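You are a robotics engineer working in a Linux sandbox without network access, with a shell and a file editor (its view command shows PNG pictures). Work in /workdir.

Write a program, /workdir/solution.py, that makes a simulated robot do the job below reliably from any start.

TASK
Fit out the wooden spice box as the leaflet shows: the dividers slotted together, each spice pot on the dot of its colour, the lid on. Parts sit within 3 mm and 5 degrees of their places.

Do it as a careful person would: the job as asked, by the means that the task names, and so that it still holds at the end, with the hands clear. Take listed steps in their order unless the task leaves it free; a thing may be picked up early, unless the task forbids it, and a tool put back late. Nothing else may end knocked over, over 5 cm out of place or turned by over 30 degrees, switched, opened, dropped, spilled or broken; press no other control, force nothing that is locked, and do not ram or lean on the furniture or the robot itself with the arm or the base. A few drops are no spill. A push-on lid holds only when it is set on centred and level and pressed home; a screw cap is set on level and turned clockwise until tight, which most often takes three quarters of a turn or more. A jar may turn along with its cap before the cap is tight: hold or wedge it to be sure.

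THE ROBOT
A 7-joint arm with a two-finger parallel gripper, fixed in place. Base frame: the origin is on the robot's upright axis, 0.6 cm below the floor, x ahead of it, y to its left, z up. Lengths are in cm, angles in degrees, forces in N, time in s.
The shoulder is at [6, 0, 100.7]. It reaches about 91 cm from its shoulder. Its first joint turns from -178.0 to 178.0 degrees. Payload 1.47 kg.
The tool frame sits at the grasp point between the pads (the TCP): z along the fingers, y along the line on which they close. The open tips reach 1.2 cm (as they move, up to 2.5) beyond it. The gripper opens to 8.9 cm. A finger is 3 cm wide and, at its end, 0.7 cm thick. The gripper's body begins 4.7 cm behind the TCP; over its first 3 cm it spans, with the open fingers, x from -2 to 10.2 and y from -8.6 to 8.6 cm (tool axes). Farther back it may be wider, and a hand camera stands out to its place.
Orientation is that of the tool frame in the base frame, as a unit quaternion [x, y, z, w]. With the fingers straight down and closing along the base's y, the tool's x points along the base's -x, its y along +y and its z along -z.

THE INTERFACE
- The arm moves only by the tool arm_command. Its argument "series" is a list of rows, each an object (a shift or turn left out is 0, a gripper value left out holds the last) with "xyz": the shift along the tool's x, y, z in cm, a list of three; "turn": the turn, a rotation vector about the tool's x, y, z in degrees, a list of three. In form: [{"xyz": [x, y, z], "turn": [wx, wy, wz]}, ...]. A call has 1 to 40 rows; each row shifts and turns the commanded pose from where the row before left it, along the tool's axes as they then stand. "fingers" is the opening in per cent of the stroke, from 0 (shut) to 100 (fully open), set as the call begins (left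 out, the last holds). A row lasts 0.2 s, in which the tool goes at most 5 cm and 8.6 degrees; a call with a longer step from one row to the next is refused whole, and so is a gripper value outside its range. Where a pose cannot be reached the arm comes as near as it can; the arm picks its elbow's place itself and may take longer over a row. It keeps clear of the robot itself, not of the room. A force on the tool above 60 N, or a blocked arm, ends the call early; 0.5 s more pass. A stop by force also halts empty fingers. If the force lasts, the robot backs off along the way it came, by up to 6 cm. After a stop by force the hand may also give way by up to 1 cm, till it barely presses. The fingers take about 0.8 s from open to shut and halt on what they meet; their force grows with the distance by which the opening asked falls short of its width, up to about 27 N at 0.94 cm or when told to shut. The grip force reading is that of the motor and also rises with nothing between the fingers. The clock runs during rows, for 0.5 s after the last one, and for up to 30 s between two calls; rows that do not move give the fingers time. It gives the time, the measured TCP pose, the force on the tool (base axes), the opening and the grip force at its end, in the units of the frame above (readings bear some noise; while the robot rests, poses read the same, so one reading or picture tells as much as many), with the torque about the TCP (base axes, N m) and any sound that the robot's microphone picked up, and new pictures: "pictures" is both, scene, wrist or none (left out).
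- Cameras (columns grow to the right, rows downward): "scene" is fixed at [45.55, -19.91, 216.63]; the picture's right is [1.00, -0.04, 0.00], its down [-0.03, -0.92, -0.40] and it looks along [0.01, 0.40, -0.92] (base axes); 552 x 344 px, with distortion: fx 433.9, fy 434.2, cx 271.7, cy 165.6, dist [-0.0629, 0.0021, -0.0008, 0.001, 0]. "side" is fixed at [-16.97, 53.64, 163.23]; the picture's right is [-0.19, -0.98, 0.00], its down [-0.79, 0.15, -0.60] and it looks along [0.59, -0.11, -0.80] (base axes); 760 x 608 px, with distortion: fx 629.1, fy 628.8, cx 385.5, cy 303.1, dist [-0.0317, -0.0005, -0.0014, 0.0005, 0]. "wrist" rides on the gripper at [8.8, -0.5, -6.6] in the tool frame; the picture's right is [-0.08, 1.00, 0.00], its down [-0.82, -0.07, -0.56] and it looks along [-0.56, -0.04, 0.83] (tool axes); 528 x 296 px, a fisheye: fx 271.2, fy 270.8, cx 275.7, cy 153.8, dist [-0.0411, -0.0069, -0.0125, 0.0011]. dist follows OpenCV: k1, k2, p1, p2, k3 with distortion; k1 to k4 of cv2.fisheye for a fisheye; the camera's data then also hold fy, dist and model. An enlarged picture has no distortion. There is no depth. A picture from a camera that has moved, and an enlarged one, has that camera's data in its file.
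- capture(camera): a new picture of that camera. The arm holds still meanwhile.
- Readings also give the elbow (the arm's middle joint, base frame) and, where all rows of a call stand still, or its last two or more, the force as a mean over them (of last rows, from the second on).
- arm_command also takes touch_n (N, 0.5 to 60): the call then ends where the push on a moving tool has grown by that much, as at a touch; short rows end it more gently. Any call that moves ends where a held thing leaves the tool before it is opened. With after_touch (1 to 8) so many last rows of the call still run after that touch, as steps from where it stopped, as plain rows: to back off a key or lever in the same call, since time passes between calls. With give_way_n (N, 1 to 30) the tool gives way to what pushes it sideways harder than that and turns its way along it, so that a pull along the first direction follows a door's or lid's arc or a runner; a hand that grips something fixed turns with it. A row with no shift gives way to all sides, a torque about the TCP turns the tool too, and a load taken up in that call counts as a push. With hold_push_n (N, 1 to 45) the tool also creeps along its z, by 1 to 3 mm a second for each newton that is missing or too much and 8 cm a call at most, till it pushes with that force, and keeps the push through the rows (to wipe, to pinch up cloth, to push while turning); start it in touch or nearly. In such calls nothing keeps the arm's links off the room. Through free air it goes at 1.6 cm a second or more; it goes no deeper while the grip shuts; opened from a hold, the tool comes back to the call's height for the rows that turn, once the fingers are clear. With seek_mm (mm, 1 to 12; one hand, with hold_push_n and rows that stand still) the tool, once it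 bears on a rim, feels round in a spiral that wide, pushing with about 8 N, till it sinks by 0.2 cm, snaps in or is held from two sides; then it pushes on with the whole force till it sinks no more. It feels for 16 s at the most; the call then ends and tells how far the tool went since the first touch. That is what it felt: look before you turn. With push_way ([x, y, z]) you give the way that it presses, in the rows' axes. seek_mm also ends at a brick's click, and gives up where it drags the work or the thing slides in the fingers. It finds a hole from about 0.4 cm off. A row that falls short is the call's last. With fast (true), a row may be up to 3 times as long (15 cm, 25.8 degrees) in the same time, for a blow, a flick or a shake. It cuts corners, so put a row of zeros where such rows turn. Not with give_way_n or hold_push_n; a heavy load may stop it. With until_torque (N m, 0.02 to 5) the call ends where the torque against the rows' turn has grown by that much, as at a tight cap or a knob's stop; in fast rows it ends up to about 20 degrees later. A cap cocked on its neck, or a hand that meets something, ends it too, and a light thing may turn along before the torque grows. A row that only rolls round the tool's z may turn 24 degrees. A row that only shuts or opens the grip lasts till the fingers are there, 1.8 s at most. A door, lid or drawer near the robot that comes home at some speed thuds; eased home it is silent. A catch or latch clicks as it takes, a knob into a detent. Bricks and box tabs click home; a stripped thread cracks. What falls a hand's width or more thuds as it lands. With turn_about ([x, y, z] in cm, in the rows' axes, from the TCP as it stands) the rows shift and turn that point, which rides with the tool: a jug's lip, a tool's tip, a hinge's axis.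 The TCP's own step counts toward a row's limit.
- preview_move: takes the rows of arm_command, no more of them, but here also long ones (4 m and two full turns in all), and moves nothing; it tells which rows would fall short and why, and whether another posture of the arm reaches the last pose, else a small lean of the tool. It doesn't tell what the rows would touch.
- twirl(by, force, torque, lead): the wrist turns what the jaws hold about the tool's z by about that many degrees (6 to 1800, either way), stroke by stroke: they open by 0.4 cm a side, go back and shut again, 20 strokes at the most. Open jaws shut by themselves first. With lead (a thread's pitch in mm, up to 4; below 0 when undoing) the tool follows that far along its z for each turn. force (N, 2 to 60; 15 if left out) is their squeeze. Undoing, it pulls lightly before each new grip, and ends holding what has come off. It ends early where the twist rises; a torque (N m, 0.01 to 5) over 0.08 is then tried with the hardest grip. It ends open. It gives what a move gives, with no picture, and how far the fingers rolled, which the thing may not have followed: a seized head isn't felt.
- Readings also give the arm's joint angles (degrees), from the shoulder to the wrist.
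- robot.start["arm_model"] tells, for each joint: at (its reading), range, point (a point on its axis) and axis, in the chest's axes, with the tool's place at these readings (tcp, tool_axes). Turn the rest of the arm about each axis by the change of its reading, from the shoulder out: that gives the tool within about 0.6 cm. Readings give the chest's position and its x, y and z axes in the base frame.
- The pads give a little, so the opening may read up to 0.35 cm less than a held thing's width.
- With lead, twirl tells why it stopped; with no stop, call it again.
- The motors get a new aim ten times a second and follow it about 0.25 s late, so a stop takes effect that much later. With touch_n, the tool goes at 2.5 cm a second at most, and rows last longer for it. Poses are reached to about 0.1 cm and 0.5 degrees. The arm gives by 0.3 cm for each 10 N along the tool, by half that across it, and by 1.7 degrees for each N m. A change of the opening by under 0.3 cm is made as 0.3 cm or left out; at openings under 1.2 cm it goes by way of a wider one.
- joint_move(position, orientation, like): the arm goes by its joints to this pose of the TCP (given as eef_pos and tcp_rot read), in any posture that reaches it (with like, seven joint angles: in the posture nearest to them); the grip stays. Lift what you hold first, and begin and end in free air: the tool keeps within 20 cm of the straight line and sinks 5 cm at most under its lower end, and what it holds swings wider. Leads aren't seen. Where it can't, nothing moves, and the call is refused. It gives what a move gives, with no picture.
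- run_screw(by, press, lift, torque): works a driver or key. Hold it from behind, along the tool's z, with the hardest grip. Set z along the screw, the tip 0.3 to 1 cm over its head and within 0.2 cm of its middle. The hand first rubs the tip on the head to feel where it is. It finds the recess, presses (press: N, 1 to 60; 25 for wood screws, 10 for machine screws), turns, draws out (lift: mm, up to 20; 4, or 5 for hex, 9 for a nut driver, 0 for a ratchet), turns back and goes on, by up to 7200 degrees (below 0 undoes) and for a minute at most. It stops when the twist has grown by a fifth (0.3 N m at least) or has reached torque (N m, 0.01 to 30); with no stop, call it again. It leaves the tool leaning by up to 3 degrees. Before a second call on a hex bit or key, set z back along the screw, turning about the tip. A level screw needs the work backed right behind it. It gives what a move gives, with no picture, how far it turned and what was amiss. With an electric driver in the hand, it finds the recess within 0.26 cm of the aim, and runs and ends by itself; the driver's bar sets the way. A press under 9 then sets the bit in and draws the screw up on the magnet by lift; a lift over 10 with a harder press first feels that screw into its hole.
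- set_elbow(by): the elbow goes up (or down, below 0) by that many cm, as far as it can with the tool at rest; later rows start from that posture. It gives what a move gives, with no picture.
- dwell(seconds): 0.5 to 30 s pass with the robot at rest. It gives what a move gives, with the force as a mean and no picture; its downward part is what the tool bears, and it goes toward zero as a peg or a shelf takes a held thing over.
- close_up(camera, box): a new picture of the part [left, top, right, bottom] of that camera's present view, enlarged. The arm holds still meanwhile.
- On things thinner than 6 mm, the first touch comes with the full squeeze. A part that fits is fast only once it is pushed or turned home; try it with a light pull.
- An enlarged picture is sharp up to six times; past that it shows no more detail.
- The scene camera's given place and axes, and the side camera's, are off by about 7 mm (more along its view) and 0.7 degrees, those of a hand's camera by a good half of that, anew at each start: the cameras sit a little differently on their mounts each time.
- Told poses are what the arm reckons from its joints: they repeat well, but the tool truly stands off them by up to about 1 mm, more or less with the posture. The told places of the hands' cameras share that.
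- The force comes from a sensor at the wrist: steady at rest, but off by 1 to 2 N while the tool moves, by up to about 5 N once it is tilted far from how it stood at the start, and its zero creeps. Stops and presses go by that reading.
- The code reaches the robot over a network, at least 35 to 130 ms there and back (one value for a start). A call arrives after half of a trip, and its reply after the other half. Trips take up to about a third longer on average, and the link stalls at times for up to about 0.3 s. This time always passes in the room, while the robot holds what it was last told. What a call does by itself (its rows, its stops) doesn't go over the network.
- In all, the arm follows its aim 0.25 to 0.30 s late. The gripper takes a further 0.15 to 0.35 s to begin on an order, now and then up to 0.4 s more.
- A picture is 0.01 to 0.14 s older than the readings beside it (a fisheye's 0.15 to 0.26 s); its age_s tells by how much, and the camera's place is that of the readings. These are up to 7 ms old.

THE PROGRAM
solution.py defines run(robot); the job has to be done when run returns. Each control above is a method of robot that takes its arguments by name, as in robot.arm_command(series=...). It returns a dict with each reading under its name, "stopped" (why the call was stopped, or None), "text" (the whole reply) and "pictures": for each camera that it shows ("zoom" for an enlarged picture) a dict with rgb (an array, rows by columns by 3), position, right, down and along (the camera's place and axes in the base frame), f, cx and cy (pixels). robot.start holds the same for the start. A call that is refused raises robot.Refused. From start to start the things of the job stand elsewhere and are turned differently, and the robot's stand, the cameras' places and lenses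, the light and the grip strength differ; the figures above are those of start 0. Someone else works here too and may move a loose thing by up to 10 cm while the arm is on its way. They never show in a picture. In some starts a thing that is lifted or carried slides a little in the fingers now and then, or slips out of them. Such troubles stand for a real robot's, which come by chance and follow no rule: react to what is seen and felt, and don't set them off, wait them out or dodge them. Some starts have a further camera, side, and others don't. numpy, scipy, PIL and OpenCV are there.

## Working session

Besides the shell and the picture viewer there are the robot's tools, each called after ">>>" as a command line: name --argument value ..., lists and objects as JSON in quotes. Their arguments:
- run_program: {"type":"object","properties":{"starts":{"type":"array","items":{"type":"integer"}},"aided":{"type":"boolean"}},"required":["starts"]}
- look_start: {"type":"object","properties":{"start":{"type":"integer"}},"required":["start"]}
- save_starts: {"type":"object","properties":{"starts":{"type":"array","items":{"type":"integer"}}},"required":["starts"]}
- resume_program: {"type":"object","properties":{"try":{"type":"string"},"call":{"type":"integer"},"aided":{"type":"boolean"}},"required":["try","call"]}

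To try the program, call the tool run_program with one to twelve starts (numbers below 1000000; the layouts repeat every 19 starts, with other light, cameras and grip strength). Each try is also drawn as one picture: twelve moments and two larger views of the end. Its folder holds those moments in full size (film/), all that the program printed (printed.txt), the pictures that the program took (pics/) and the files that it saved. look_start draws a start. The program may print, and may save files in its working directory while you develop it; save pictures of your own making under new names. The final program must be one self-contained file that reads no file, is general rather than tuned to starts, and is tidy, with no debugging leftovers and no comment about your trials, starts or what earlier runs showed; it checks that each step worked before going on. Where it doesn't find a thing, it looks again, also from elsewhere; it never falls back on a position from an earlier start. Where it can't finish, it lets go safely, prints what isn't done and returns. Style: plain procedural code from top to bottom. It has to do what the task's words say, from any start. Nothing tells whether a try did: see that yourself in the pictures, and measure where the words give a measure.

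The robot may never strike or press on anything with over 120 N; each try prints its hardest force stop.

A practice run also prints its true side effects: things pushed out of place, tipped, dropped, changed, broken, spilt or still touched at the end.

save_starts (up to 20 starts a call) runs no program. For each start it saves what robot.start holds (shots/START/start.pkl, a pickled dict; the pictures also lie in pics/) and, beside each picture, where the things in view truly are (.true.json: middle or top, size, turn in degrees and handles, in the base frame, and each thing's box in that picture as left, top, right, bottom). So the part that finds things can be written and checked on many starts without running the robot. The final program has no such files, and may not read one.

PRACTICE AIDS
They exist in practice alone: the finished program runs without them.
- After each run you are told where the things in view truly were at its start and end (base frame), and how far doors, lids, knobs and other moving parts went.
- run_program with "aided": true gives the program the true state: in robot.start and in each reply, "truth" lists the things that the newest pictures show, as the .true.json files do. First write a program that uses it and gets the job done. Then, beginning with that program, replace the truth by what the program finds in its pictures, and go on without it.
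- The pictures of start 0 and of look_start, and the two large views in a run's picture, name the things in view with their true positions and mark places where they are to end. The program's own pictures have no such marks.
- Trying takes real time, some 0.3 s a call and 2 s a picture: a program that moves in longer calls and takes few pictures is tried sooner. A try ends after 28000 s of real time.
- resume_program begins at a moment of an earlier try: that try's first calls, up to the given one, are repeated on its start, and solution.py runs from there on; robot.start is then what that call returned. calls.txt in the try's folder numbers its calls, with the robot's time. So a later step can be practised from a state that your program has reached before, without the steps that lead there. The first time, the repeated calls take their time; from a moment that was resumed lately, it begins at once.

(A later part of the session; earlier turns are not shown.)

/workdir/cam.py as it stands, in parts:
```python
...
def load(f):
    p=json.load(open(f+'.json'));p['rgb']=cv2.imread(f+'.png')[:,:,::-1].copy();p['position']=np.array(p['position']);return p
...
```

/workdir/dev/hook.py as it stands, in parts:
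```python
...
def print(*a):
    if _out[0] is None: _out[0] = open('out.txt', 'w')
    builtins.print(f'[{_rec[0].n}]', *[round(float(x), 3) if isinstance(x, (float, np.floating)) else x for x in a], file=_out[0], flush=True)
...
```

```bash
cd /workdir && cat src/20_see.py src/30_box.py
```

```text
# ---------------------------------------------------------------- pictures

def told_camera(picture):
    left, _, right = np.linalg.svd(np.array([picture["right"], picture["down"], picture["along"]]).T)
    camera = pose(picture["position"])
    camera[:3, :3] = left @ right
    return camera


def close_up(job, camera, box):
    picture = job.robot.close_up(camera=camera, box=[int(side) for side in box])["pictures"]["zoom"]
    return SimpleNamespace(rgb=np.float32(picture["rgb"]), camera=told_camera(picture), f=picture["f"],
                           middle=np.array([picture["cx"], picture["cy"]]), fingers=[])


def look(job, spread=32.0):
    """An undistorted picture from the hand camera, spread degrees to either side."""
    lens = job.robot.start["pictures"]["wrist"]
    height, width = lens["rgb"].shape[:2]
    side = lens["f"] * np.radians(spread)
    middle = lens["cy"] + lens["f"] * np.radians(29 - tilt_of(job.mount))
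    view = close_up(job, "wrist", [max(0, lens["cx"] - side), max(0, 2 * middle - height),
                                   min(width, lens["cx"] + side), min(height, 2 * middle)])
    job.tool = view.tool = view.camera @ inv(job.mount)
    view.camera = view.camera @ job.camera_error
    gap = job.readings["width"] / 2
    tip = tip_reach(2 * gap)
    for sign in (-1, 1):
        finger = block((-1.7, 1.7), (sign * (gap - 0.05), sign * (gap + 1.3)), (tip + 0.2, tip - 5))
        knuckle = block((-2.0, 2.0), (sign * gap, sign * (gap + 4.5)), (tip - 4, tip - 7))
        view.fingers += [moved(view.tool, finger), moved(view.tool, knuckle)]
    return view


def viewpoint(job, target, yaw, lean, distance):
    """The hand's pose that puts a point in the middle of its picture, clear of the fingers."""
    goal = hand((0, 0, 0), yaw, lean)
    ahead = place(job.mount @ job.camera_error) + distance * pose(turn=(0, -24, 0))[:3, 2]
    goal[:3, 3] = target - goal[:3, :3] @ ahead
    return goal


def look_at(job, target, distance=32.0, turn=0.0, lean=15, spread=32.0):
    """Looks at a point from above; None where the arm cannot get there."""
    yaw = outward(job, target) + turn
    lean = least_lean(job, lambda lean: [viewpoint(job, target, yaw, lean, distance)],
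                      [*range(lean, 66, 3), *range(lean, -20, -3)])
    if lean is None or not travel(job, viewpoint(job, target, yaw, lean, distance)):
        return None
    return look(job, spread)


def pixels(view, points):
    local = (points - view.camera[:3, 3]) @ view.camera[:3, :3]
    return view.f * local[..., :2] / np.maximum(local[..., 2:], 0.3) + view.middle


def colours_at(view, points):
    spots = np.float32(pixels(view, points))
    found = cv2.remap(view.rgb, spots.reshape(len(spots), -1, 2), None, cv2.INTER_LINEAR,
                      borderMode=cv2.BORDER_REPLICATE)
    return found.reshape(points.shape)


def in_sight(view, points, solids=()):
    """Which points lie in the picture and clear of the fingers and of some convex solids."""
    height, width = view.rgb.shape[:2]
    clear = np.zeros((height, width), np.uint8)
    clear[4:-4, 4:-4] = 1
    for solid in [*view.fingers, *solids]:
        cv2.fillConvexPoly(clear, cv2.convexHull(np.int32(pixels(view, solid))), 0)
    spots = np.clip(pixels(view, points), 0, [width - 1, height - 1]).astype(int)
    return clear[spots[..., 1], spots[..., 0]] > 0


def shade(rgb):
    """Colours on a scale on which the light only adds a constant."""
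    return np.log(np.float32(rgb) + 12)


def grid(half_x, half_y, fineness):
    xs, ys = (np.arange(-round(half * fineness), round(half * fineness) + 1) / fineness for half in (half_x, half_y))
    return np.meshgrid(xs, ys)


def plan(view, frame, half, fineness):
    """The picture laid out on the xy plane of a frame: colours and the points that they belong to."""
    x, y = grid(half, half, fineness)
    points = moved(frame, np.dstack([x, y, 0 * x]))
    blur = 0.4 * view.f / norm(place(frame) - place(view.camera)) / fineness
    soft = SimpleNamespace(**{**vars(view), "rgb": cv2.GaussianBlur(view.rgb, (0, 0), blur)})
    return colours_at(soft, points), points


def search(view, middle, radius, yaws, pattern, fineness, feature=shade, count=1):
    """The best matches (score, pose) of a level pattern within a radius of a point."""
    half = radius + norm(pattern.shape[:2]) / fineness / 2
    image, _ = plan(view, level(middle), half, fineness)
    centre, span = len(image) // 2, round(radius * fineness)
    rows, columns = pattern.shape[0] // 2 + span, pattern.shape[1] // 2 + span
    x, y = grid(radius, radius, fineness)
    matches = []
    for yaw in yaws:
        turned = cv2.warpAffine(image, cv2.getRotationMatrix2D((centre, centre), float(yaw), 1), image.shape[:2],
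                                borderMode=cv2.BORDER_REPLICATE)
        part = turned[centre - rows:centre + rows + 1, centre - columns:centre + columns + 1]
        scores = cv2.matchTemplate(feature(part), np.float32(pattern), cv2.TM_CCOEFF_NORMED)
        scores[np.hypot(x, y) > radius] = -1
        for _ in range(count):
            best = np.unravel_index(scores.argmax(), scores.shape)
            matches.append((scores[best], level(middle, yaw) @ pose((x[best], y[best], 0))))
            scores[np.hypot((x - x[best]) / 6, y - y[best]) < 2] = -1
    kept = []
    for score, match in sorted(matches, key=lambda entry: -entry[0]):
        if len(kept) < count and all(norm(place(inv(other) @ match) / (6, 1, 1)) > 2 for _, other in kept):
            kept.append((score, match))
    return kept


def edge(points, across, along, change=(0, 0, 0)):
    """Edge points of a model: place, way out of the face, way along the edge, expected change of colour."""
    return np.stack(np.broadcast_arrays(np.array(points, float), across, along, change), axis=1)


def circle_edge(middle, radius, count, change=(0, 0, 0)):
    spokes = ring(count)
    return edge(middle + radius * spokes, spokes, np.cross(UP, spokes) * 0.08, change)


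def trace(view, frame, edges, reach):
    """Finds a model's edges within reach of their places: pixels, normals in the picture, contrast."""
    points = moved(frame, edges[:, 0])
    across, along = edges[:, 1] @ frame[:3, :3].T, edges[:, 2] @ frame[:3, :3].T
    steps = np.linspace(-1.25 * reach, 1.25 * reach, 61)
    samples = points[:, None] + steps[:, None] * across[:, None]
    profile = np.mean([colours_at(view, samples + part * along[:, None]) for part in np.linspace(-1, 1, 7)], axis=0)
    per_step = np.median(norm(pixels(view, samples[:, 31]) - pixels(view, samples[:, 30]), axis=1))
    blur = max(1.2, 0.6 / per_step)
    slope = gaussian_filter1d(profile, blur, axis=1, order=1, mode="nearest") * blur * 2.5
    size = norm(edges[:, 3], axis=1, keepdims=True)
    signed = np.einsum("nsc,nc->ns", slope, edges[:, 3] / np.maximum(size, 1e-9))
    strength = np.where(size > 0, signed, norm(slope, axis=2))
    before, here, after = strength[:, 5:-7], strength[:, 6:-6], strength[:, 7:-5]
    peaks = np.where((here >= before) & (here > after), np.maximum(here, 0), 0)
    pick = np.arange(len(points)), np.argmax(peaks >= 0.5 * peaks.max(axis=1, keepdims=True), axis=1)
    bend = np.maximum(2 * here[pick] - before[pick] - after[pick], 1e-6)
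    offset = steps[6 + pick[1]] + np.clip((after[pick] - before[pick]) / bend, -1, 1) / 2 * (steps[1] - steps[0])
    tangent = pixels(view, points + along) - pixels(view, points - along)
    normal = tangent[:, ::-1] * (1, -1) / np.maximum(norm(tangent, axis=1, keepdims=True), 1e-9)
    return pixels(view, points + offset[:, None] * across), normal, peaks[pick]


def fit(view, guess, model, freedom, reaches=(0.6, 0.3, 0.15)):
    """Fits a model's edges to a picture.

    model(frame) gives the edges in sight. freedom tells how far the guess may be off along and about
    each of its axes. Gives the pose and the share of the edges that lie where it puts them.
    """
    freedom = np.array(freedom, float)
    free = np.flatnonzero(freedom)

    def posed(values):
        change = np.zeros(6)
        change[free] = values * freedom[free]
        return guess @ pose(change[:3], change[3:])

    def misses(values):
        return np.sum((pixels(view, moved(posed(values), edges[:, 0])) - spots) * normals, axis=1)[contrast > 3]

    values, share = np.zeros(len(free)), 0.0
    for reach in reaches:
        edges = model(posed(values))
        if len(edges) < 10:
            return guess, 0.0
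        spots, normals, contrast = trace(view, posed(values), edges, reach)
        per_cm = view.f / np.median(norm(moved(posed(values), edges[:, 0]) - place(view.camera), axis=1))
        values = least_squares(lambda values: np.r_[misses(values), values], values, loss="cauchy",
                               f_scale=max(0.5, 0.2 * reach * per_cm)).x
        share = np.sum(np.abs(misses(values)) < max(1.0, 0.06 * per_cm)) / len(edges)
    return posed(values), share


# ---------------------------------------------------------------- the box

def divider_solid(frame):
    return moved(frame, block((-DIVIDER_HALF, DIVIDER_HALF), (-0.55, 0.55), (0.1, -DIVIDER_HIGH)))


def pot_solid(frame):
    return moved(frame, drum(POT_RADIUS + 0.3, -POT_HIGH, 0.1))


def contents(job, box):
    """The solids of all that has been put into the box."""
    return [(pot_solid if name in SPICES else divider_solid)(box @ seat) for name, seat in job.fitted.items()]


def dot_edges(view, box, solids):
    edges = np.vstack([circle_edge(dot_of(colour), DOT_RADIUS, 32, np.subtract(COLOURS["floor"], rgb))
                       for colour, rgb in SPICES.items()])
    wall = block((WALL_IN - 0.2, WALL_OUT), (-WALL_OUT, WALL_OUT), (0, WALL_TOP))
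    walls = [moved(box @ level((0, 0, 0), yaw), wall) for yaw in (0, 90, 180, 270)]
    return edges[in_sight(view, moved(box, edges[:, 0]), [*solids, *walls])]


def wall_edges(view, box, solids):
    """The outline of the wooden walls against the floor and against the surroundings."""
    edges = []
    for yaw in (0, 90, 180, 270):
        side = level((0, 0, 0), yaw)
        eye = moved(inv(box @ side), place(view.camera))
        inner = (WALL_IN, 0 if eye[0] < WALL_IN else WALL_TOP)
        outer = max([(WALL_OUT, WALL_TOP), (BOX_HALF, LEDGE_TOP), (BOX_HALF, -FLOOR)],
                    key=lambda corner: (corner[0] - eye[0]) / (eye[2] - corner[1]))
        cells = np.add.outer((-PITCH, 0, PITCH), np.linspace(-1.8, 1.8, 5)).ravel()
        for (x, z), ys, sign in ((inner, cells, -1), (outer, np.linspace(-9.5, 9.5, 20), 1)):
            edges.append(edge(moved(side, block([x], ys, [z])), sign * side[:3, 0], 0.3 * side[:3, 1], (-1, 0.8, 0.4)))
    edges = np.vstack(edges)
    return edges[in_sight(view, moved(box, edges[:, 0]), solids)]


def spot_empty_box(view):
    """Looks for the nine dots anywhere in a picture, at any height at which a table may be."""
    x, y = grid(WALL_OUT, WALL_OUT, 2)
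    pattern = np.where((np.maximum(abs(x), abs(y)) < WALL_IN)[..., None], COLOURS["floor"], COLOURS["wood"])
    for colour, rgb in SPICES.items():
        pattern[np.hypot(x - dot_of(colour)[0], y - dot_of(colour)[1]) < DOT_RADIUS] = rgb
    eye, along = place(view.camera), view.camera[:3, 2]
    matches = []
    for height in (66, 72, 78, 84):
        distance = (eye[2] - height) / max(-along[2], 0.5)
        matches += search(view, np.r_[(eye + along * distance)[:2], height], min(75, 0.6 * distance),
                          range(0, 360, 10), tinted(cv2.GaussianBlur(np.float32(pattern), (0, 0), 0.8)), 2, tinted)
    score, box = max(matches, key=lambda entry: entry[0])
    box, share = fit(view, box, lambda frame: dot_edges(view, frame, []), (9, 9, 15, 0, 0, 15), (1.2, 0.9, 0.6, 0.5))
    return box if score > 0.4 and share > 0.6 else None


def tinted(rgb):
    """Like shade, but with more weight on hue than on brightness."""
    shades = shade(rgb)
    return shades - 0.75 * shades.mean(axis=-1, keepdims=True)


def find_box(job):
    """Finds the box with the fixed cameras or the hand's, moving the arm aside in between."""
    start = job.robot.start["pictures"]
    heading = outward(job, place(job.tool))
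    high = max(job.tool[2, 3], job.shoulder[2] + 14)
    rise_to(job, high)
    for swing in (0, 45, -45, -90, 90):
        goal = hand(moved(level(job.shoulder, heading + swing), (36, 0, high - job.shoulder[2])), heading + swing, 40)
        try:
            note(job, job.robot.joint_move(position=place(goal).tolist(), like=posture(job, goal).tolist(),
                                           orientation=Rotation.from_matrix(goal[:3, :3]).as_quat().tolist()))
        except job.robot.Refused:
            continue
        set_fingers(job, OPEN)
        for camera in sorted(start):
            height, width = start[camera]["rgb"].shape[:2]
            box = spot_empty_box(look(job, 45) if camera == "wrist" else close_up(job, camera, (0, 0, width, height)))
            if box is not None:
                job.box, job.table = box, box[2, 3] - FLOOR
                if calibrate(job):
                    return True
                rise_to(job, high)
    return False


def calibrate(job):
    """Works out the box's pose and how the hand camera truly sits, from the dots seen from several sides."""
    sightings = []
    for distance, turn, lean in ((36, 0, 15), (28, -80, 0), (30, -60, 30), (21, 0, 0), (30, 60, 30), (28, 80, 0)):
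        view = look_at(job, place(job.box), distance, turn, lean)
        if view is None:
            continue
        box, share = fit(view, job.box, lambda frame: dot_edges(view, frame, []), (3, 3, 3, 2, 2, 5), (1.2, 0.6, 0.3, 0.2))
        if share < 0.8:
            box, sightings = spot_empty_box(view), []
            if box is None:
                return False
            box, share = fit(view, box, lambda frame: dot_edges(view, frame, []), (3, 3, 3, 2, 2, 5))
        job.box, job.table = level(place(box), yaw_of(box)), box[2, 3] - FLOOR
        sightings.append((view, box))
    if len(sightings) < 4:
        return False
    dots = np.array([dot_of(colour) for colour in SPICES])

    def misses(values):
        error, box = pose(values[:3], values[3:6]), job.box @ level(values[6:9], values[9])
        return np.concatenate([values[:6] / 2] + [
            (pixels(view, moved(view.camera @ inv(view.camera @ error) @ box, dots))
             - pixels(view, moved(seen, dots))).ravel() for view, seen in sightings])

    result = least_squares(misses, np.zeros(10), loss="soft_l1")
    if result.fun.std() > 1.5:
        return False
    job.camera_error = job.camera_error @ pose(result.x[:3], result.x[3:6])
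    job.box = job.box @ level(result.x[6:9], result.x[9])
    job.table = job.box[2, 3] - FLOOR
    print("cal", result.x, result.fun.std(), place(job.box), yaw_of(job.box))  # DEV
    return True
```

```bash
cd /workdir && cat src/40_parts.py src/80_begin.py dev/hook.py dev/survey.py t1.py logs.py mont.py
```

```text
# ---------------------------------------------------------------- seeing the parts

def divider_edges(view, frame):
    xs = np.linspace(-9.0, 9.0, 46)
    xs = xs[abs(abs(xs) - PITCH / 2) > 0.7]
    edges = []
    for sign in (-1, 1):
        edges.append(edge(block(xs, [sign * DIVIDER_THICK / 2], [0]), (0, sign, 0), (0.2, 0, 0)))
        eye = moved(inv(frame), place(view.camera))
        x, z = max([(DIVIDER_HALF, -0.25), (DIVIDER_HALF - 0.25, 0), (DIVIDER_HALF, 0.25 - DIVIDER_HIGH)][:2],
                   key=lambda corner: (corner[0] - sign * eye[0]) / (eye[2] - corner[1]))
        edges.append(edge(block([sign * x], np.linspace(-0.15, 0.15, 5), [z]), (sign, 0, 0), (0, 0.05, 0)))
    edges = np.vstack(edges)
    return edges[in_sight(view, moved(frame, edges[:, 0]))]


def spot_dividers(job, view, middle, radius, kind, yaws=range(0, 180, 2), count=2):
    """Poses of the dividers of one kind that stand in their rest."""
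    x, y = grid(DIVIDER_HALF + 0.6, 1.2, 5)
    top = (abs(x) < DIVIDER_HALF) & (abs(y) < DIVIDER_THICK / 2)
    pattern = tinted(np.where(top[..., None], COLOURS[kind], COLOURS["rest"]))
    middle = np.r_[middle[:2], job.table + 0.6 + DIVIDER_HIGH]
    return search(view, middle, radius, yaws, pattern, 5, tinted, count)


def pot_edges(view, frame):
    edges = circle_edge((0, 0, 0), POT_MOUTH, 72, (1, 1, 1))
    return edges[in_sight(view, moved(frame, edges[:, 0]))]


def spot_pots(view, middle, radius):
    """Poses of the upright pots whose rims are about as high as a point and within a radius of it."""
    image, points = plan(view, level(middle), radius + 3, 8)
    grey = cv2.GaussianBlur(shade(image).min(axis=2), (0, 0), 0.8)
    slopes = np.dstack(np.gradient(grey)[::-1])
    votes = np.mean([np.roll(np.tanh(slopes @ spoke / 0.03), -np.int32(np.round(spoke * POT_MOUTH * 8)), axis=(1, 0))
                     for spoke in ring(40)[:, :2]], axis=0)
    peaks = (votes == maximum_filter(votes, 25)) & (votes > 0.35)
    pots = []
    for point, vote in zip(points[peaks], votes[peaks]):
        pot, share = fit(view, level(point), lambda frame: pot_edges(view, frame), (1, 1, 0, 0, 0, 0), (0.3, 0.2))
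        pots.append((pot, vote, share))
    return pots


def spice_colour(view, pot):
    return np.median(colours_at(view, moved(pot, np.vstack([ring(12) * 0.6, ring(12) * 1.2]) - UP * 0.3)), axis=0)


def lid_edges(view, frame):
    edges = []
    for yaw in (0, 90, 180, 270):
        side = level((0, 0, 0), yaw)
        for x, sign in ((LID_WINDOW, -1), (BOX_HALF, 1)):
            edges.append(edge(moved(side, block([x], np.linspace(-8.5, 8.5, 24), [0])), sign * side[:3, 0], 0.35 * side[:3, 1]))
    edges = np.vstack(edges)
    return edges[in_sight(view, moved(frame, edges[:, 0]))]


def outlines(rgb):
    """How clearly each pixel lies on an edge across x and across y."""
    slopes = np.gradient(shade(rgb), axis=(1, 0))
    return np.dstack([np.tanh(norm(slope, axis=2) / 0.1) for slope in slopes])


def spot_lid(view, middle, radius):
    x, y = grid(BOX_HALF + 1, BOX_HALF + 1, 3)
    sides = sum(np.exp(-((abs(x) - half) / 0.4) ** 2) * (abs(y) < half) for half in (LID_WINDOW, BOX_HALF))
    return search(view, middle, radius, range(0, 90, 2), np.dstack([sides, sides.T]), 3, outlines, 3)


# ---------------------------------------------------------------- the job

def begin(robot):
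    """Everything that the steps share: the arm's state and what is known of the things so far."""
    start = robot.start
    job = SimpleNamespace(robot=robot, model=start["arm_model"], chest=pose(start["chest position"]),
                          camera_error=np.eye(4), box=None, table=None, fitted={}, seen={})
    note(job, start)
    job.chest[:3, :3] = np.array(start["chest axes"]).T
    job.shoulder = moved(job.chest, job.model["point"][1])
    job.mount = inv(job.tool) @ told_camera(start["pictures"]["wrist"])
    return job


import pickle, traceback, builtins
np.set_printoptions(precision=2, suppress=True, linewidth=200)
class Rec:
    def __init__(s, r):
        s.r = r; s.start = r.start; s.Refused = r.Refused; s.n = 0
        s.f = open('log.pkl', 'wb'); s.put('start', {}, r.start)
    def put(s, name, k, r):
        d = dict(r); d['pictures'] = {c: {a: b for a, b in p.items() if a != 'rgb'} for c, p in r.get('pictures', {}).items()}
        pickle.dump((name, k, d), s.f); s.f.flush()
    def __getattr__(s, name):
        def call(**k):
            s.n += 1
            try: r = getattr(s.r, name)(**k)
            except s.Refused as e:
                s.put(name, k, {'refused': str(e)}); print('REFUSED', name, e); raise
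            s.put(name, k, r)
            odd = [l for l in r['text'].split('\n') if name != 'close_up' and not l.startswith(('mean force', 'time', 'eef', 'tcp', 'force', 'wrist_t', 'width', 'grip_f', 'joint', 'elbow', 'chest')) and 'as much as was asked' not in l]
            if odd: print('  !!', odd)
            return r
        return call
_rec = [None]; _out = [None]
def print(*a):
    if _out[0] is None: _out[0] = open('out.txt', 'w')
    builtins.print(f'[{_rec[0].n}]', *[round(float(x), 3) if isinstance(x, (float, np.floating)) else x for x in a], file=_out[0], flush=True)
def _wrap(fn):
    def go(robot):
        _rec[0] = Rec(robot)
        try: fn(_rec[0])
        except Exception:
            print(traceback.format_exc()); builtins.print('CRASH')
    return go

def _survey(robot):
    job = begin(robot)
    print(find_box(job))
    for n, xy, d in (('rest', (28, -12), 32), ('lid', (29, 10), 36), ('tray', (-30, -3), 34)):
        v = look_at(job, moved(job.box, (*xy, 3)), d); print(n, v is not None, job.readings['joint angles'])
        pickle.dump((v, job.box, job.table), open(n + '.pkl', 'wb'))
    v = look_at(job, place(job.box), 32)
    pickle.dump((v, job.box, job.table), open('box.pkl', 'wb'))
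    for i in range(3):
        g = job.tool @ pose(np.random.randn(3) * .05, np.random.randn(3) * .2); glide(job, g); look(job); e = inv(g) @ job.tool; print(place(e), turn_of(e))
run = _wrap(_survey)
from lib import *
import pickle, cam, time
np.set_printoptions(precision=2,suppress=True,linewidth=220)
F={};Dn={}
for s in (2,4,5,7,9,10,12,14):
    T=cam.truth(s);ld=lambda n:pickle.load(open(f'runs/006_start{s}/{n}.pkl','rb'))
    def near(P,n):
        t=min([t for t in T if n in t['name']],key=lambda t:norm(t['centre'][:2]-P[:2,3]));return t,place(inv(level(t['centre'],t['yaw']))@P)
    v,box,table=ld('rest');job=SimpleNamespace(table=table);o=[]
    for k in ('pale','dark'):
        for sc,P in spot_dividers(job,v,moved(box,(28,-12,0)),16,k,count=3):
            t,e=near(P,k);o.append(f"{sc:.2f}({e[0]:.1f},{e[1]:.1f})")
    v,_,_=ld('lid');o.append('lid')
    for sc,P in spot_lid(v,moved(box,(29,10,LID_HIGH-FLOOR)),16)[:2]:
        P,sh=fit(v,P,lambda f:lid_edges(v,f),(1,1,0,0,0,3));t,e=near(P,'lid');o.append(f"{sc:.2f},{sh:.2f}({e[0]:.2f},{e[1]:.2f})")
    print(s,*o)
    vb,_,_=ld('box');dots={c:shade(np.median(colours_at(vb,moved(box,dot_of(c)+ring(12))),axis=0)) for c in SPICES}
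    v,_,_=ld('tray');o=[]
    for P,vote,sh in spot_pots(v,moved(box,(-30,-3,4)),20):
        t,e=near(P,'pot');c=t['name'].split()[0];o.append(f"{c[:2]} {vote:.2f},{sh:.2f},{norm(e[:2]):.2f}")
        if norm(e[:2])<1: F.setdefault(c,[]).append(shade(spice_colour(v,P))-dots['white']);Dn.setdefault(c,[]).append(dots[c]-dots['white'])
    print('   ',*o)
M=np.array([[1,-1,0],[0,-1,1],[1/3,1/3,1/3]]).T
for c in SPICES: f=np.array(F[c])@M;d=np.array(Dn[c])@M;print(c,len(f),f.mean(0),f.std(0),'dot',d.mean(0),d.std(0),'diffsd',(f-d).std(0),'nom',(shade(SPICES[c])-shade(SPICES['white']))@M)
import pickle
def read(d):
    f=open(d+'/log.pkl','rb');L=[]
    while True:
        try: L.append(pickle.load(f))
        except EOFError: return L
import sys, cv2, numpy as np
out=sys.argv[1]; cols=int(sys.argv[2]); g=float(sys.argv[3]); fs=sys.argv[4:]
ims=[cv2.imread(f) for f in fs]
h=max(i.shape[0] for i in ims); w=max(i.shape[1] for i in ims)
rows=(len(ims)+cols-1)//cols
M=np.zeros((rows*h,cols*w,3),np.uint8)
for k,i in enumerate(ims):
    i=(255*(i/255.)**g).astype(np.uint8)
    cv2.putText(i,fs[k].split('/')[-1][:-4],(3,12),0,.45,(0,255,255),1)
    M[k//cols*h:k//cols*h+i.shape[0],k%cols*w:k%cols*w+i.shape[1]]=i
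cv2.imwrite(out,M)
```

```bash
cd /workdir && cat cam.py && cat > v1.py <<'E'
import pickle,cv2,numpy as np,sys
from lib import *
n=sys.argv[1]
ims=[]
for s in (2,4,5,7,9,10,12,14):
    v,box,table=pickle.load(open(f'runs/006_start{s}/{n}.pkl','rb'))
    ims.append(cv2.resize(np.uint8(v.rgb)[...,::-1],(480,440),interpolation=cv2.INTER_AREA)); print(v.rgb.shape,v.f)
cv2.imwrite('pics/m.png',np.vstack([np.hstack(ims[:4]),np.hstack(ims[4:])]))
E
python3 v1.py rest; cp pics/m.png pics/m_rest.png; python3 v1.py lid >/dev/null; cp pics/m.png pics/m_lid.png;  python3 v1.py tray >/dev/null; cp pics/m.png pics/m_tray.png; ls runs/005_start0 runs/005_start0/pics
```

```text
import numpy as np, cv2, json, pickle
def axes(p):
    A=np.array([p['right'],p['down'],p['along']],float)
    u,_,v=np.linalg.svd(A);return u@v
def project(p,X):
    c=(np.asarray(X,float)-p['position'])@axes(p).T
    z=np.maximum(c[...,2],1e-3);x=c[...,0]/z;y=c[...,1]/z
    if p.get('model')=='fisheye':
        k=p['dist'];r=np.hypot(x,y)+1e-12;t=np.arctan(r);t2=t*t
        s=t*(1+t2*(k[0]+t2*(k[1]+t2*(k[2]+t2*k[3]))))/r;x,y=x*s,y*s
    elif p.get('model'):
        k=p['dist'];r2=x*x+y*y;s=1+r2*(k[0]+r2*(k[1]+r2*k[4]))
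        x,y=x*s+2*k[2]*x*y+k[3]*(r2+2*x*x),y*s+k[2]*(r2+2*y*y)+2*k[3]*x*y
    return np.stack([p['f']*x+p['cx'],p.get('fy',p['f'])*y+p['cy']],-1)
def plan(p,c,yaw,half,res):
    g=np.arange(-half,half,1/res)+.5/res;u,v=np.meshgrid(g,-g);a=np.radians(yaw)
    X=np.stack([c[0]+u*np.cos(a)-v*np.sin(a),c[1]+u*np.sin(a)+v*np.cos(a),0*u+c[2]],-1)
    return cv2.remap(p['rgb'],project(p,X).astype(np.float32),None,cv2.INTER_LINEAR)
def load(f):
    p=json.load(open(f+'.json'));p['rgb']=cv2.imread(f+'.png')[:,:,::-1].copy();p['position']=np.array(p['position']);return p
def truth(s):
    th={}
    for c in ['wrist','side','scene']:
        try: t=json.load(open(f'/workdir/shots/{s}/pics/000_{c}.true.json'))['things']
        except: continue
        for x in t: th[(x['name'],tuple(x.get('centre',[])))]=x
    return list(th.values())
(528, 528, 3) 354.6
(528, 528, 3) 366.2
(528, 528, 3) 351.3
(528, 528, 3) 356.6
(528, 528, 3) 360.4
(528, 528, 3) 370.3
(528, 528, 3) 362.1
(528, 528, 3) 355.6
runs/005_start0:
calls.txt
film
film.png
log.pkl
pics
printed.txt
solution.py

runs/005_start0/pics:
000_scene.json
000_scene.png
000_side.json
000_side.png
000_wrist.json
000_wrist.png
051_zoom.json
051_zoom.png
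053_wrist.json
053_wrist.png
055_zoom.json
055_zoom.png
056_wrist.json
056_wrist.png
060_zoom.json
060_zoom.png
061_wrist.json
061_wrist.png
063_zoom.json
063_zoom.png
064_wrist.json
064_wrist.png
067_zoom.json
067_zoom.png
068_wrist.json
068_wrist.png
075_zoom.json
075_zoom.png
076_wrist.json
076_wrist.png
079_zoom.json
079_zoom.png
080_wrist.json
080_wrist.png
083_zoom.json
083_zoom.png
084_wrist.json
084_wrist.png
087_zoom.json
087_zoom.png
088_wrist.json
088_wrist.png
090_zoom.json
090_zoom.png
091_wrist.json
091_wrist.png
101_zoom.json
101_zoom.png
102_wrist.json
102_wrist.png
104_zoom.json
104_zoom.png
105_wrist.json
105_wrist.png
108_zoom.json
108_zoom.png
109_wrist.json
109_wrist.png
111_zoom.json
111_zoom.png
112_wrist.json
112_wrist.png
114_zoom.json
114_zoom.png
115_wrist.json
115_wrist.png
118_zoom.json
118_zoom.png
119_wrist.json
119_wrist.png
122_zoom.json
122_zoom.png
123_wrist.json
123_wrist.png
125_zoom.json
125_zoom.png
126_wrist.json
126_wrist.png
129_zoom.json
129_zoom.png
130_wrist.json
130_wrist.png
133_zoom.json
133_zoom.png
134_wrist.json
134_wrist.png
137_zoom.json
137_zoom.png
138_wrist.json
138_wrist.png
140_zoom.json
140_zoom.png
141_wrist.json
141_wrist.png
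144_zoom.json
144_zoom.png
145_wrist.json
145_wrist.png
148_zoom.json
148_zoom.png
149_wrist.json
149_wrist.png
```

View /workdir/pics/m_rest.png

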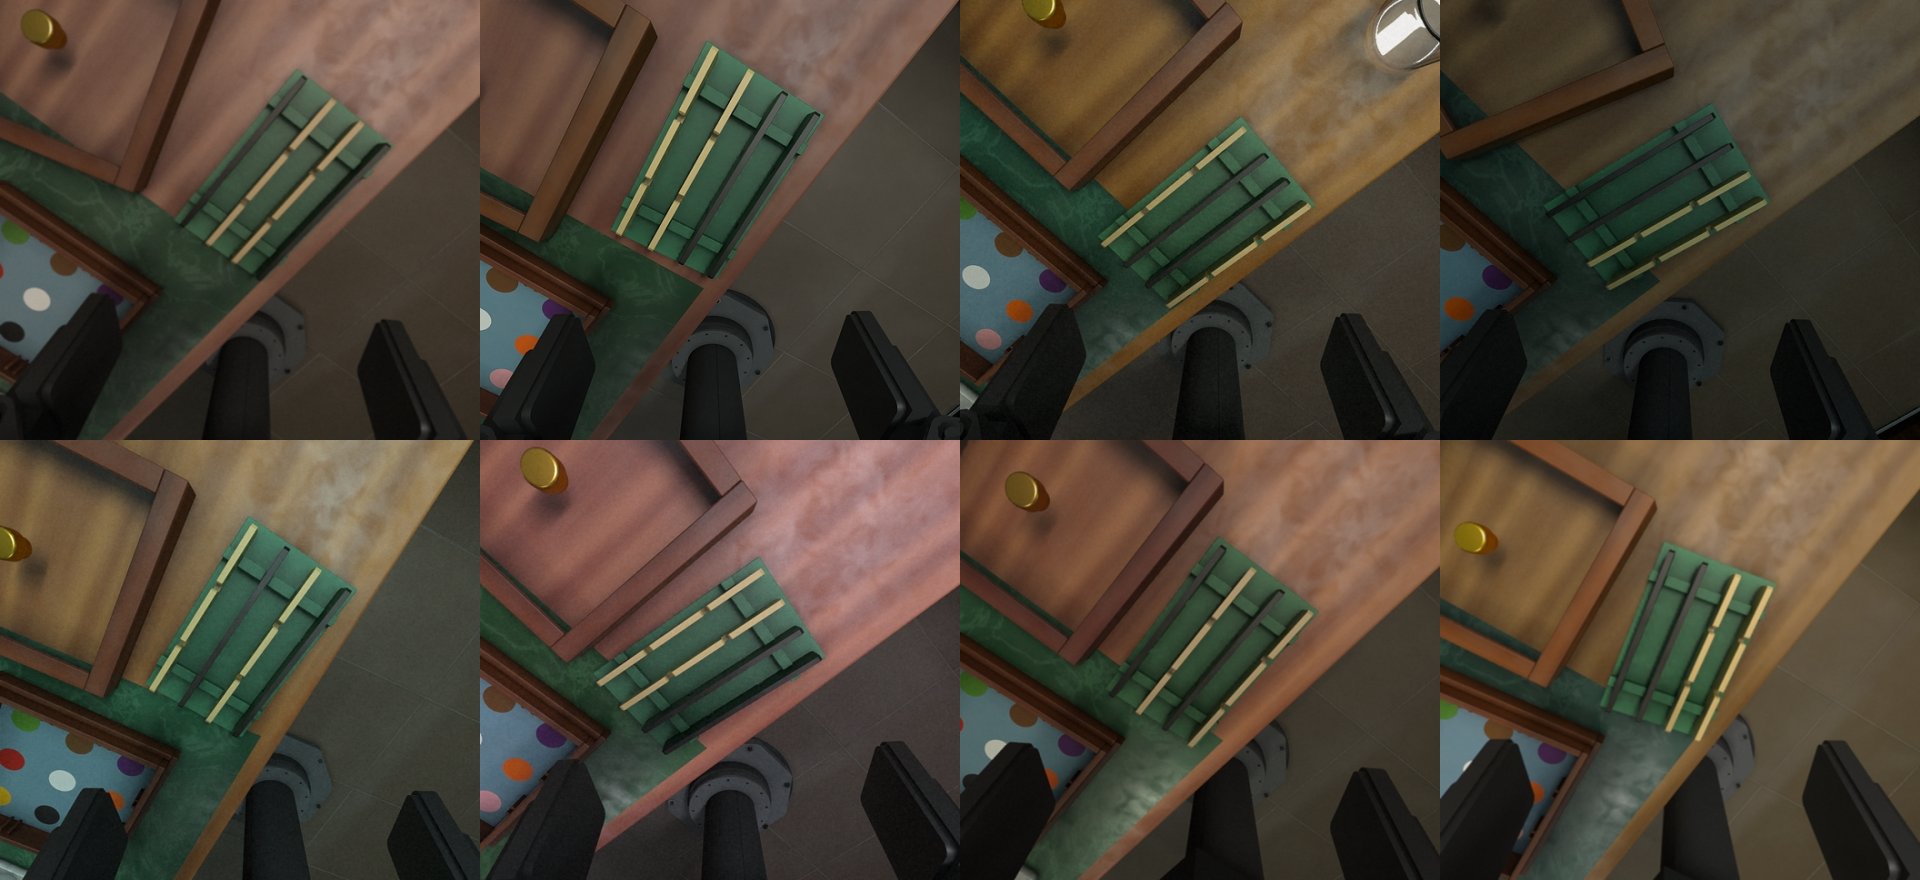

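View /workdir/pics/m_lid.png

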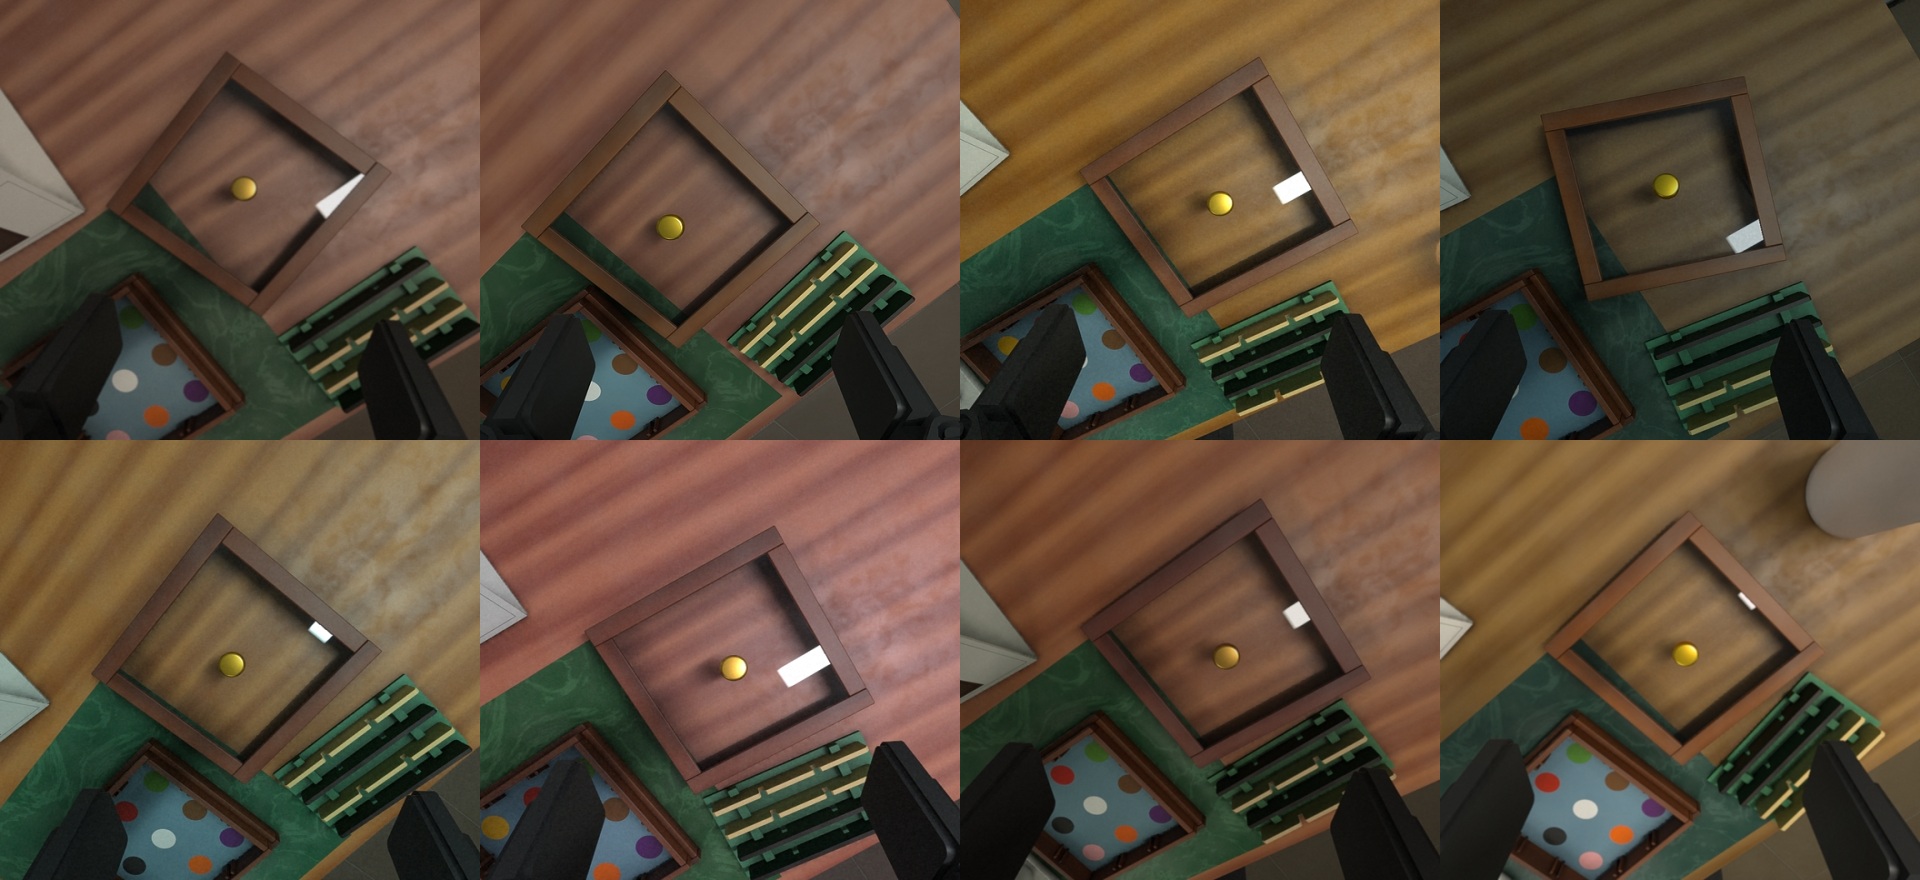

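View /workdir/pics/m_tray.png

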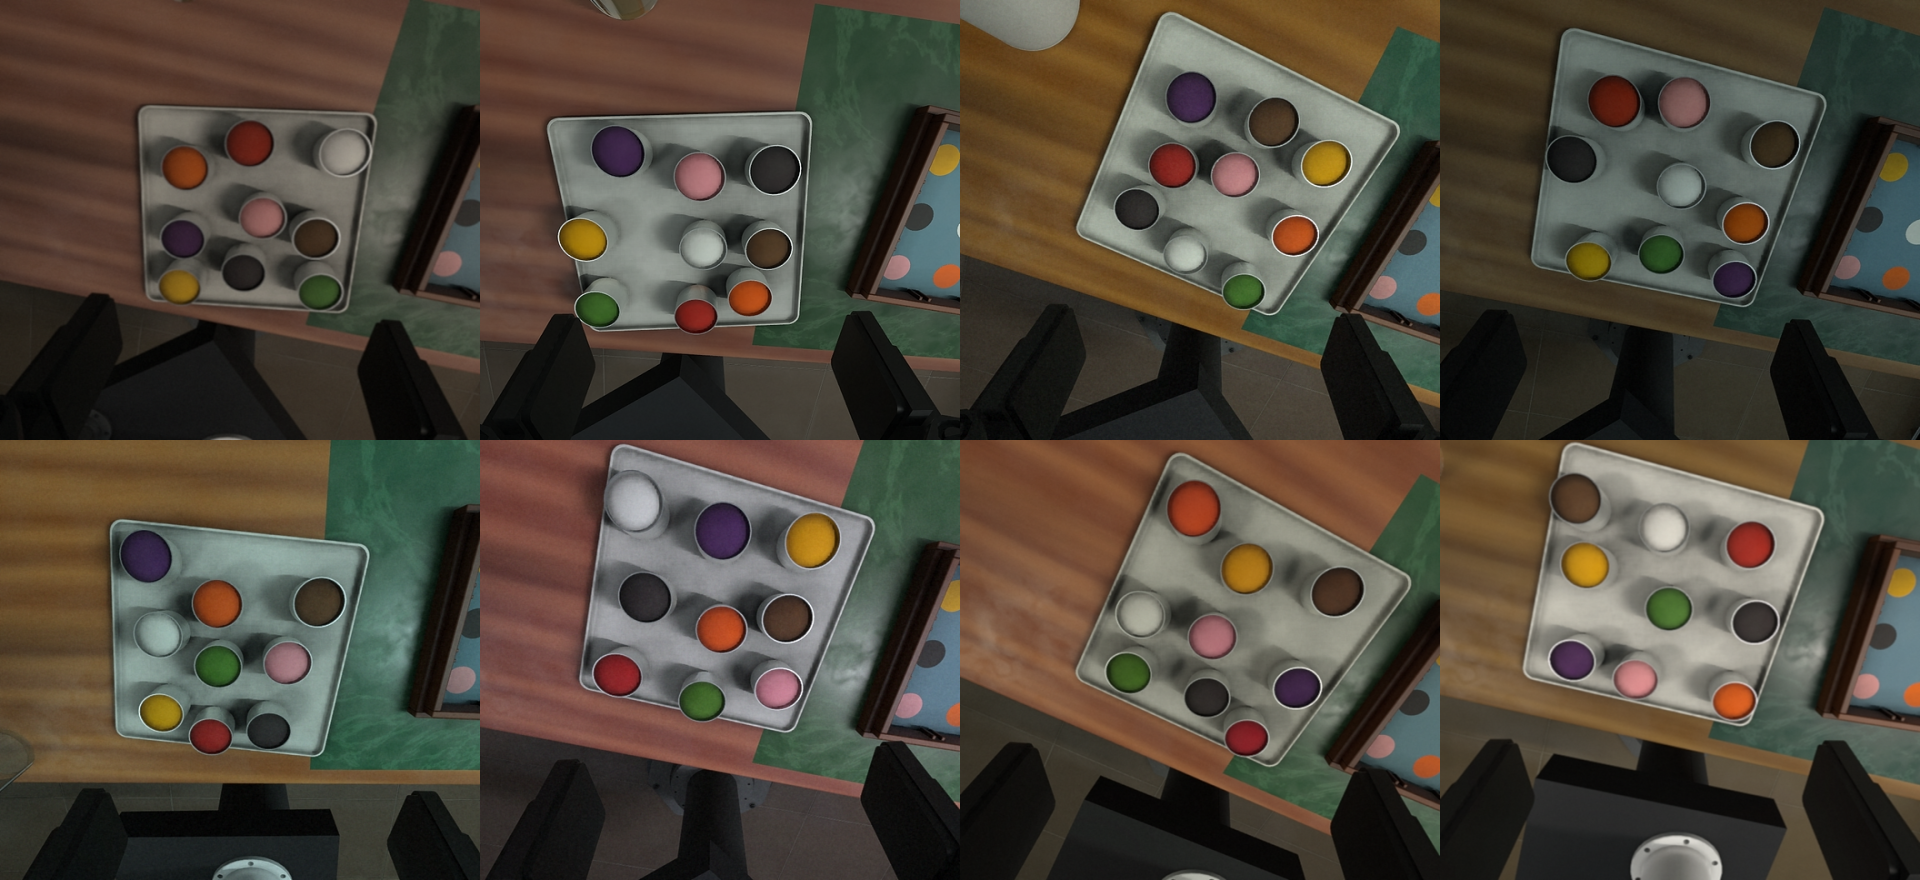

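```bash
cd /workdir && P=runs/005_start0/pics && python3 mont.py pics/m.png 4 0.7 $P/051_zoom.png $P/055_zoom.png $P/060_zoom.png $P/063_zoom.png $P/067_zoom.png $P/075_zoom.png $P/079_zoom.png $P/083_zoom.png  $P/087_zoom.png $P/090_zoom.png $P/108_zoom.png $P/111_zoom.png && python3 mont.py pics/m2.png 4 0.7 $P/114_zoom.png $P/118_zoom.png $P/122_zoom.png $P/125_zoom.png $P/129_zoom.png $P/133_zoom.png $P/137_zoom.png $P/140_zoom.png  $P/144_zoom.png $P/148_zoom.png
```

```text
(no output)
```

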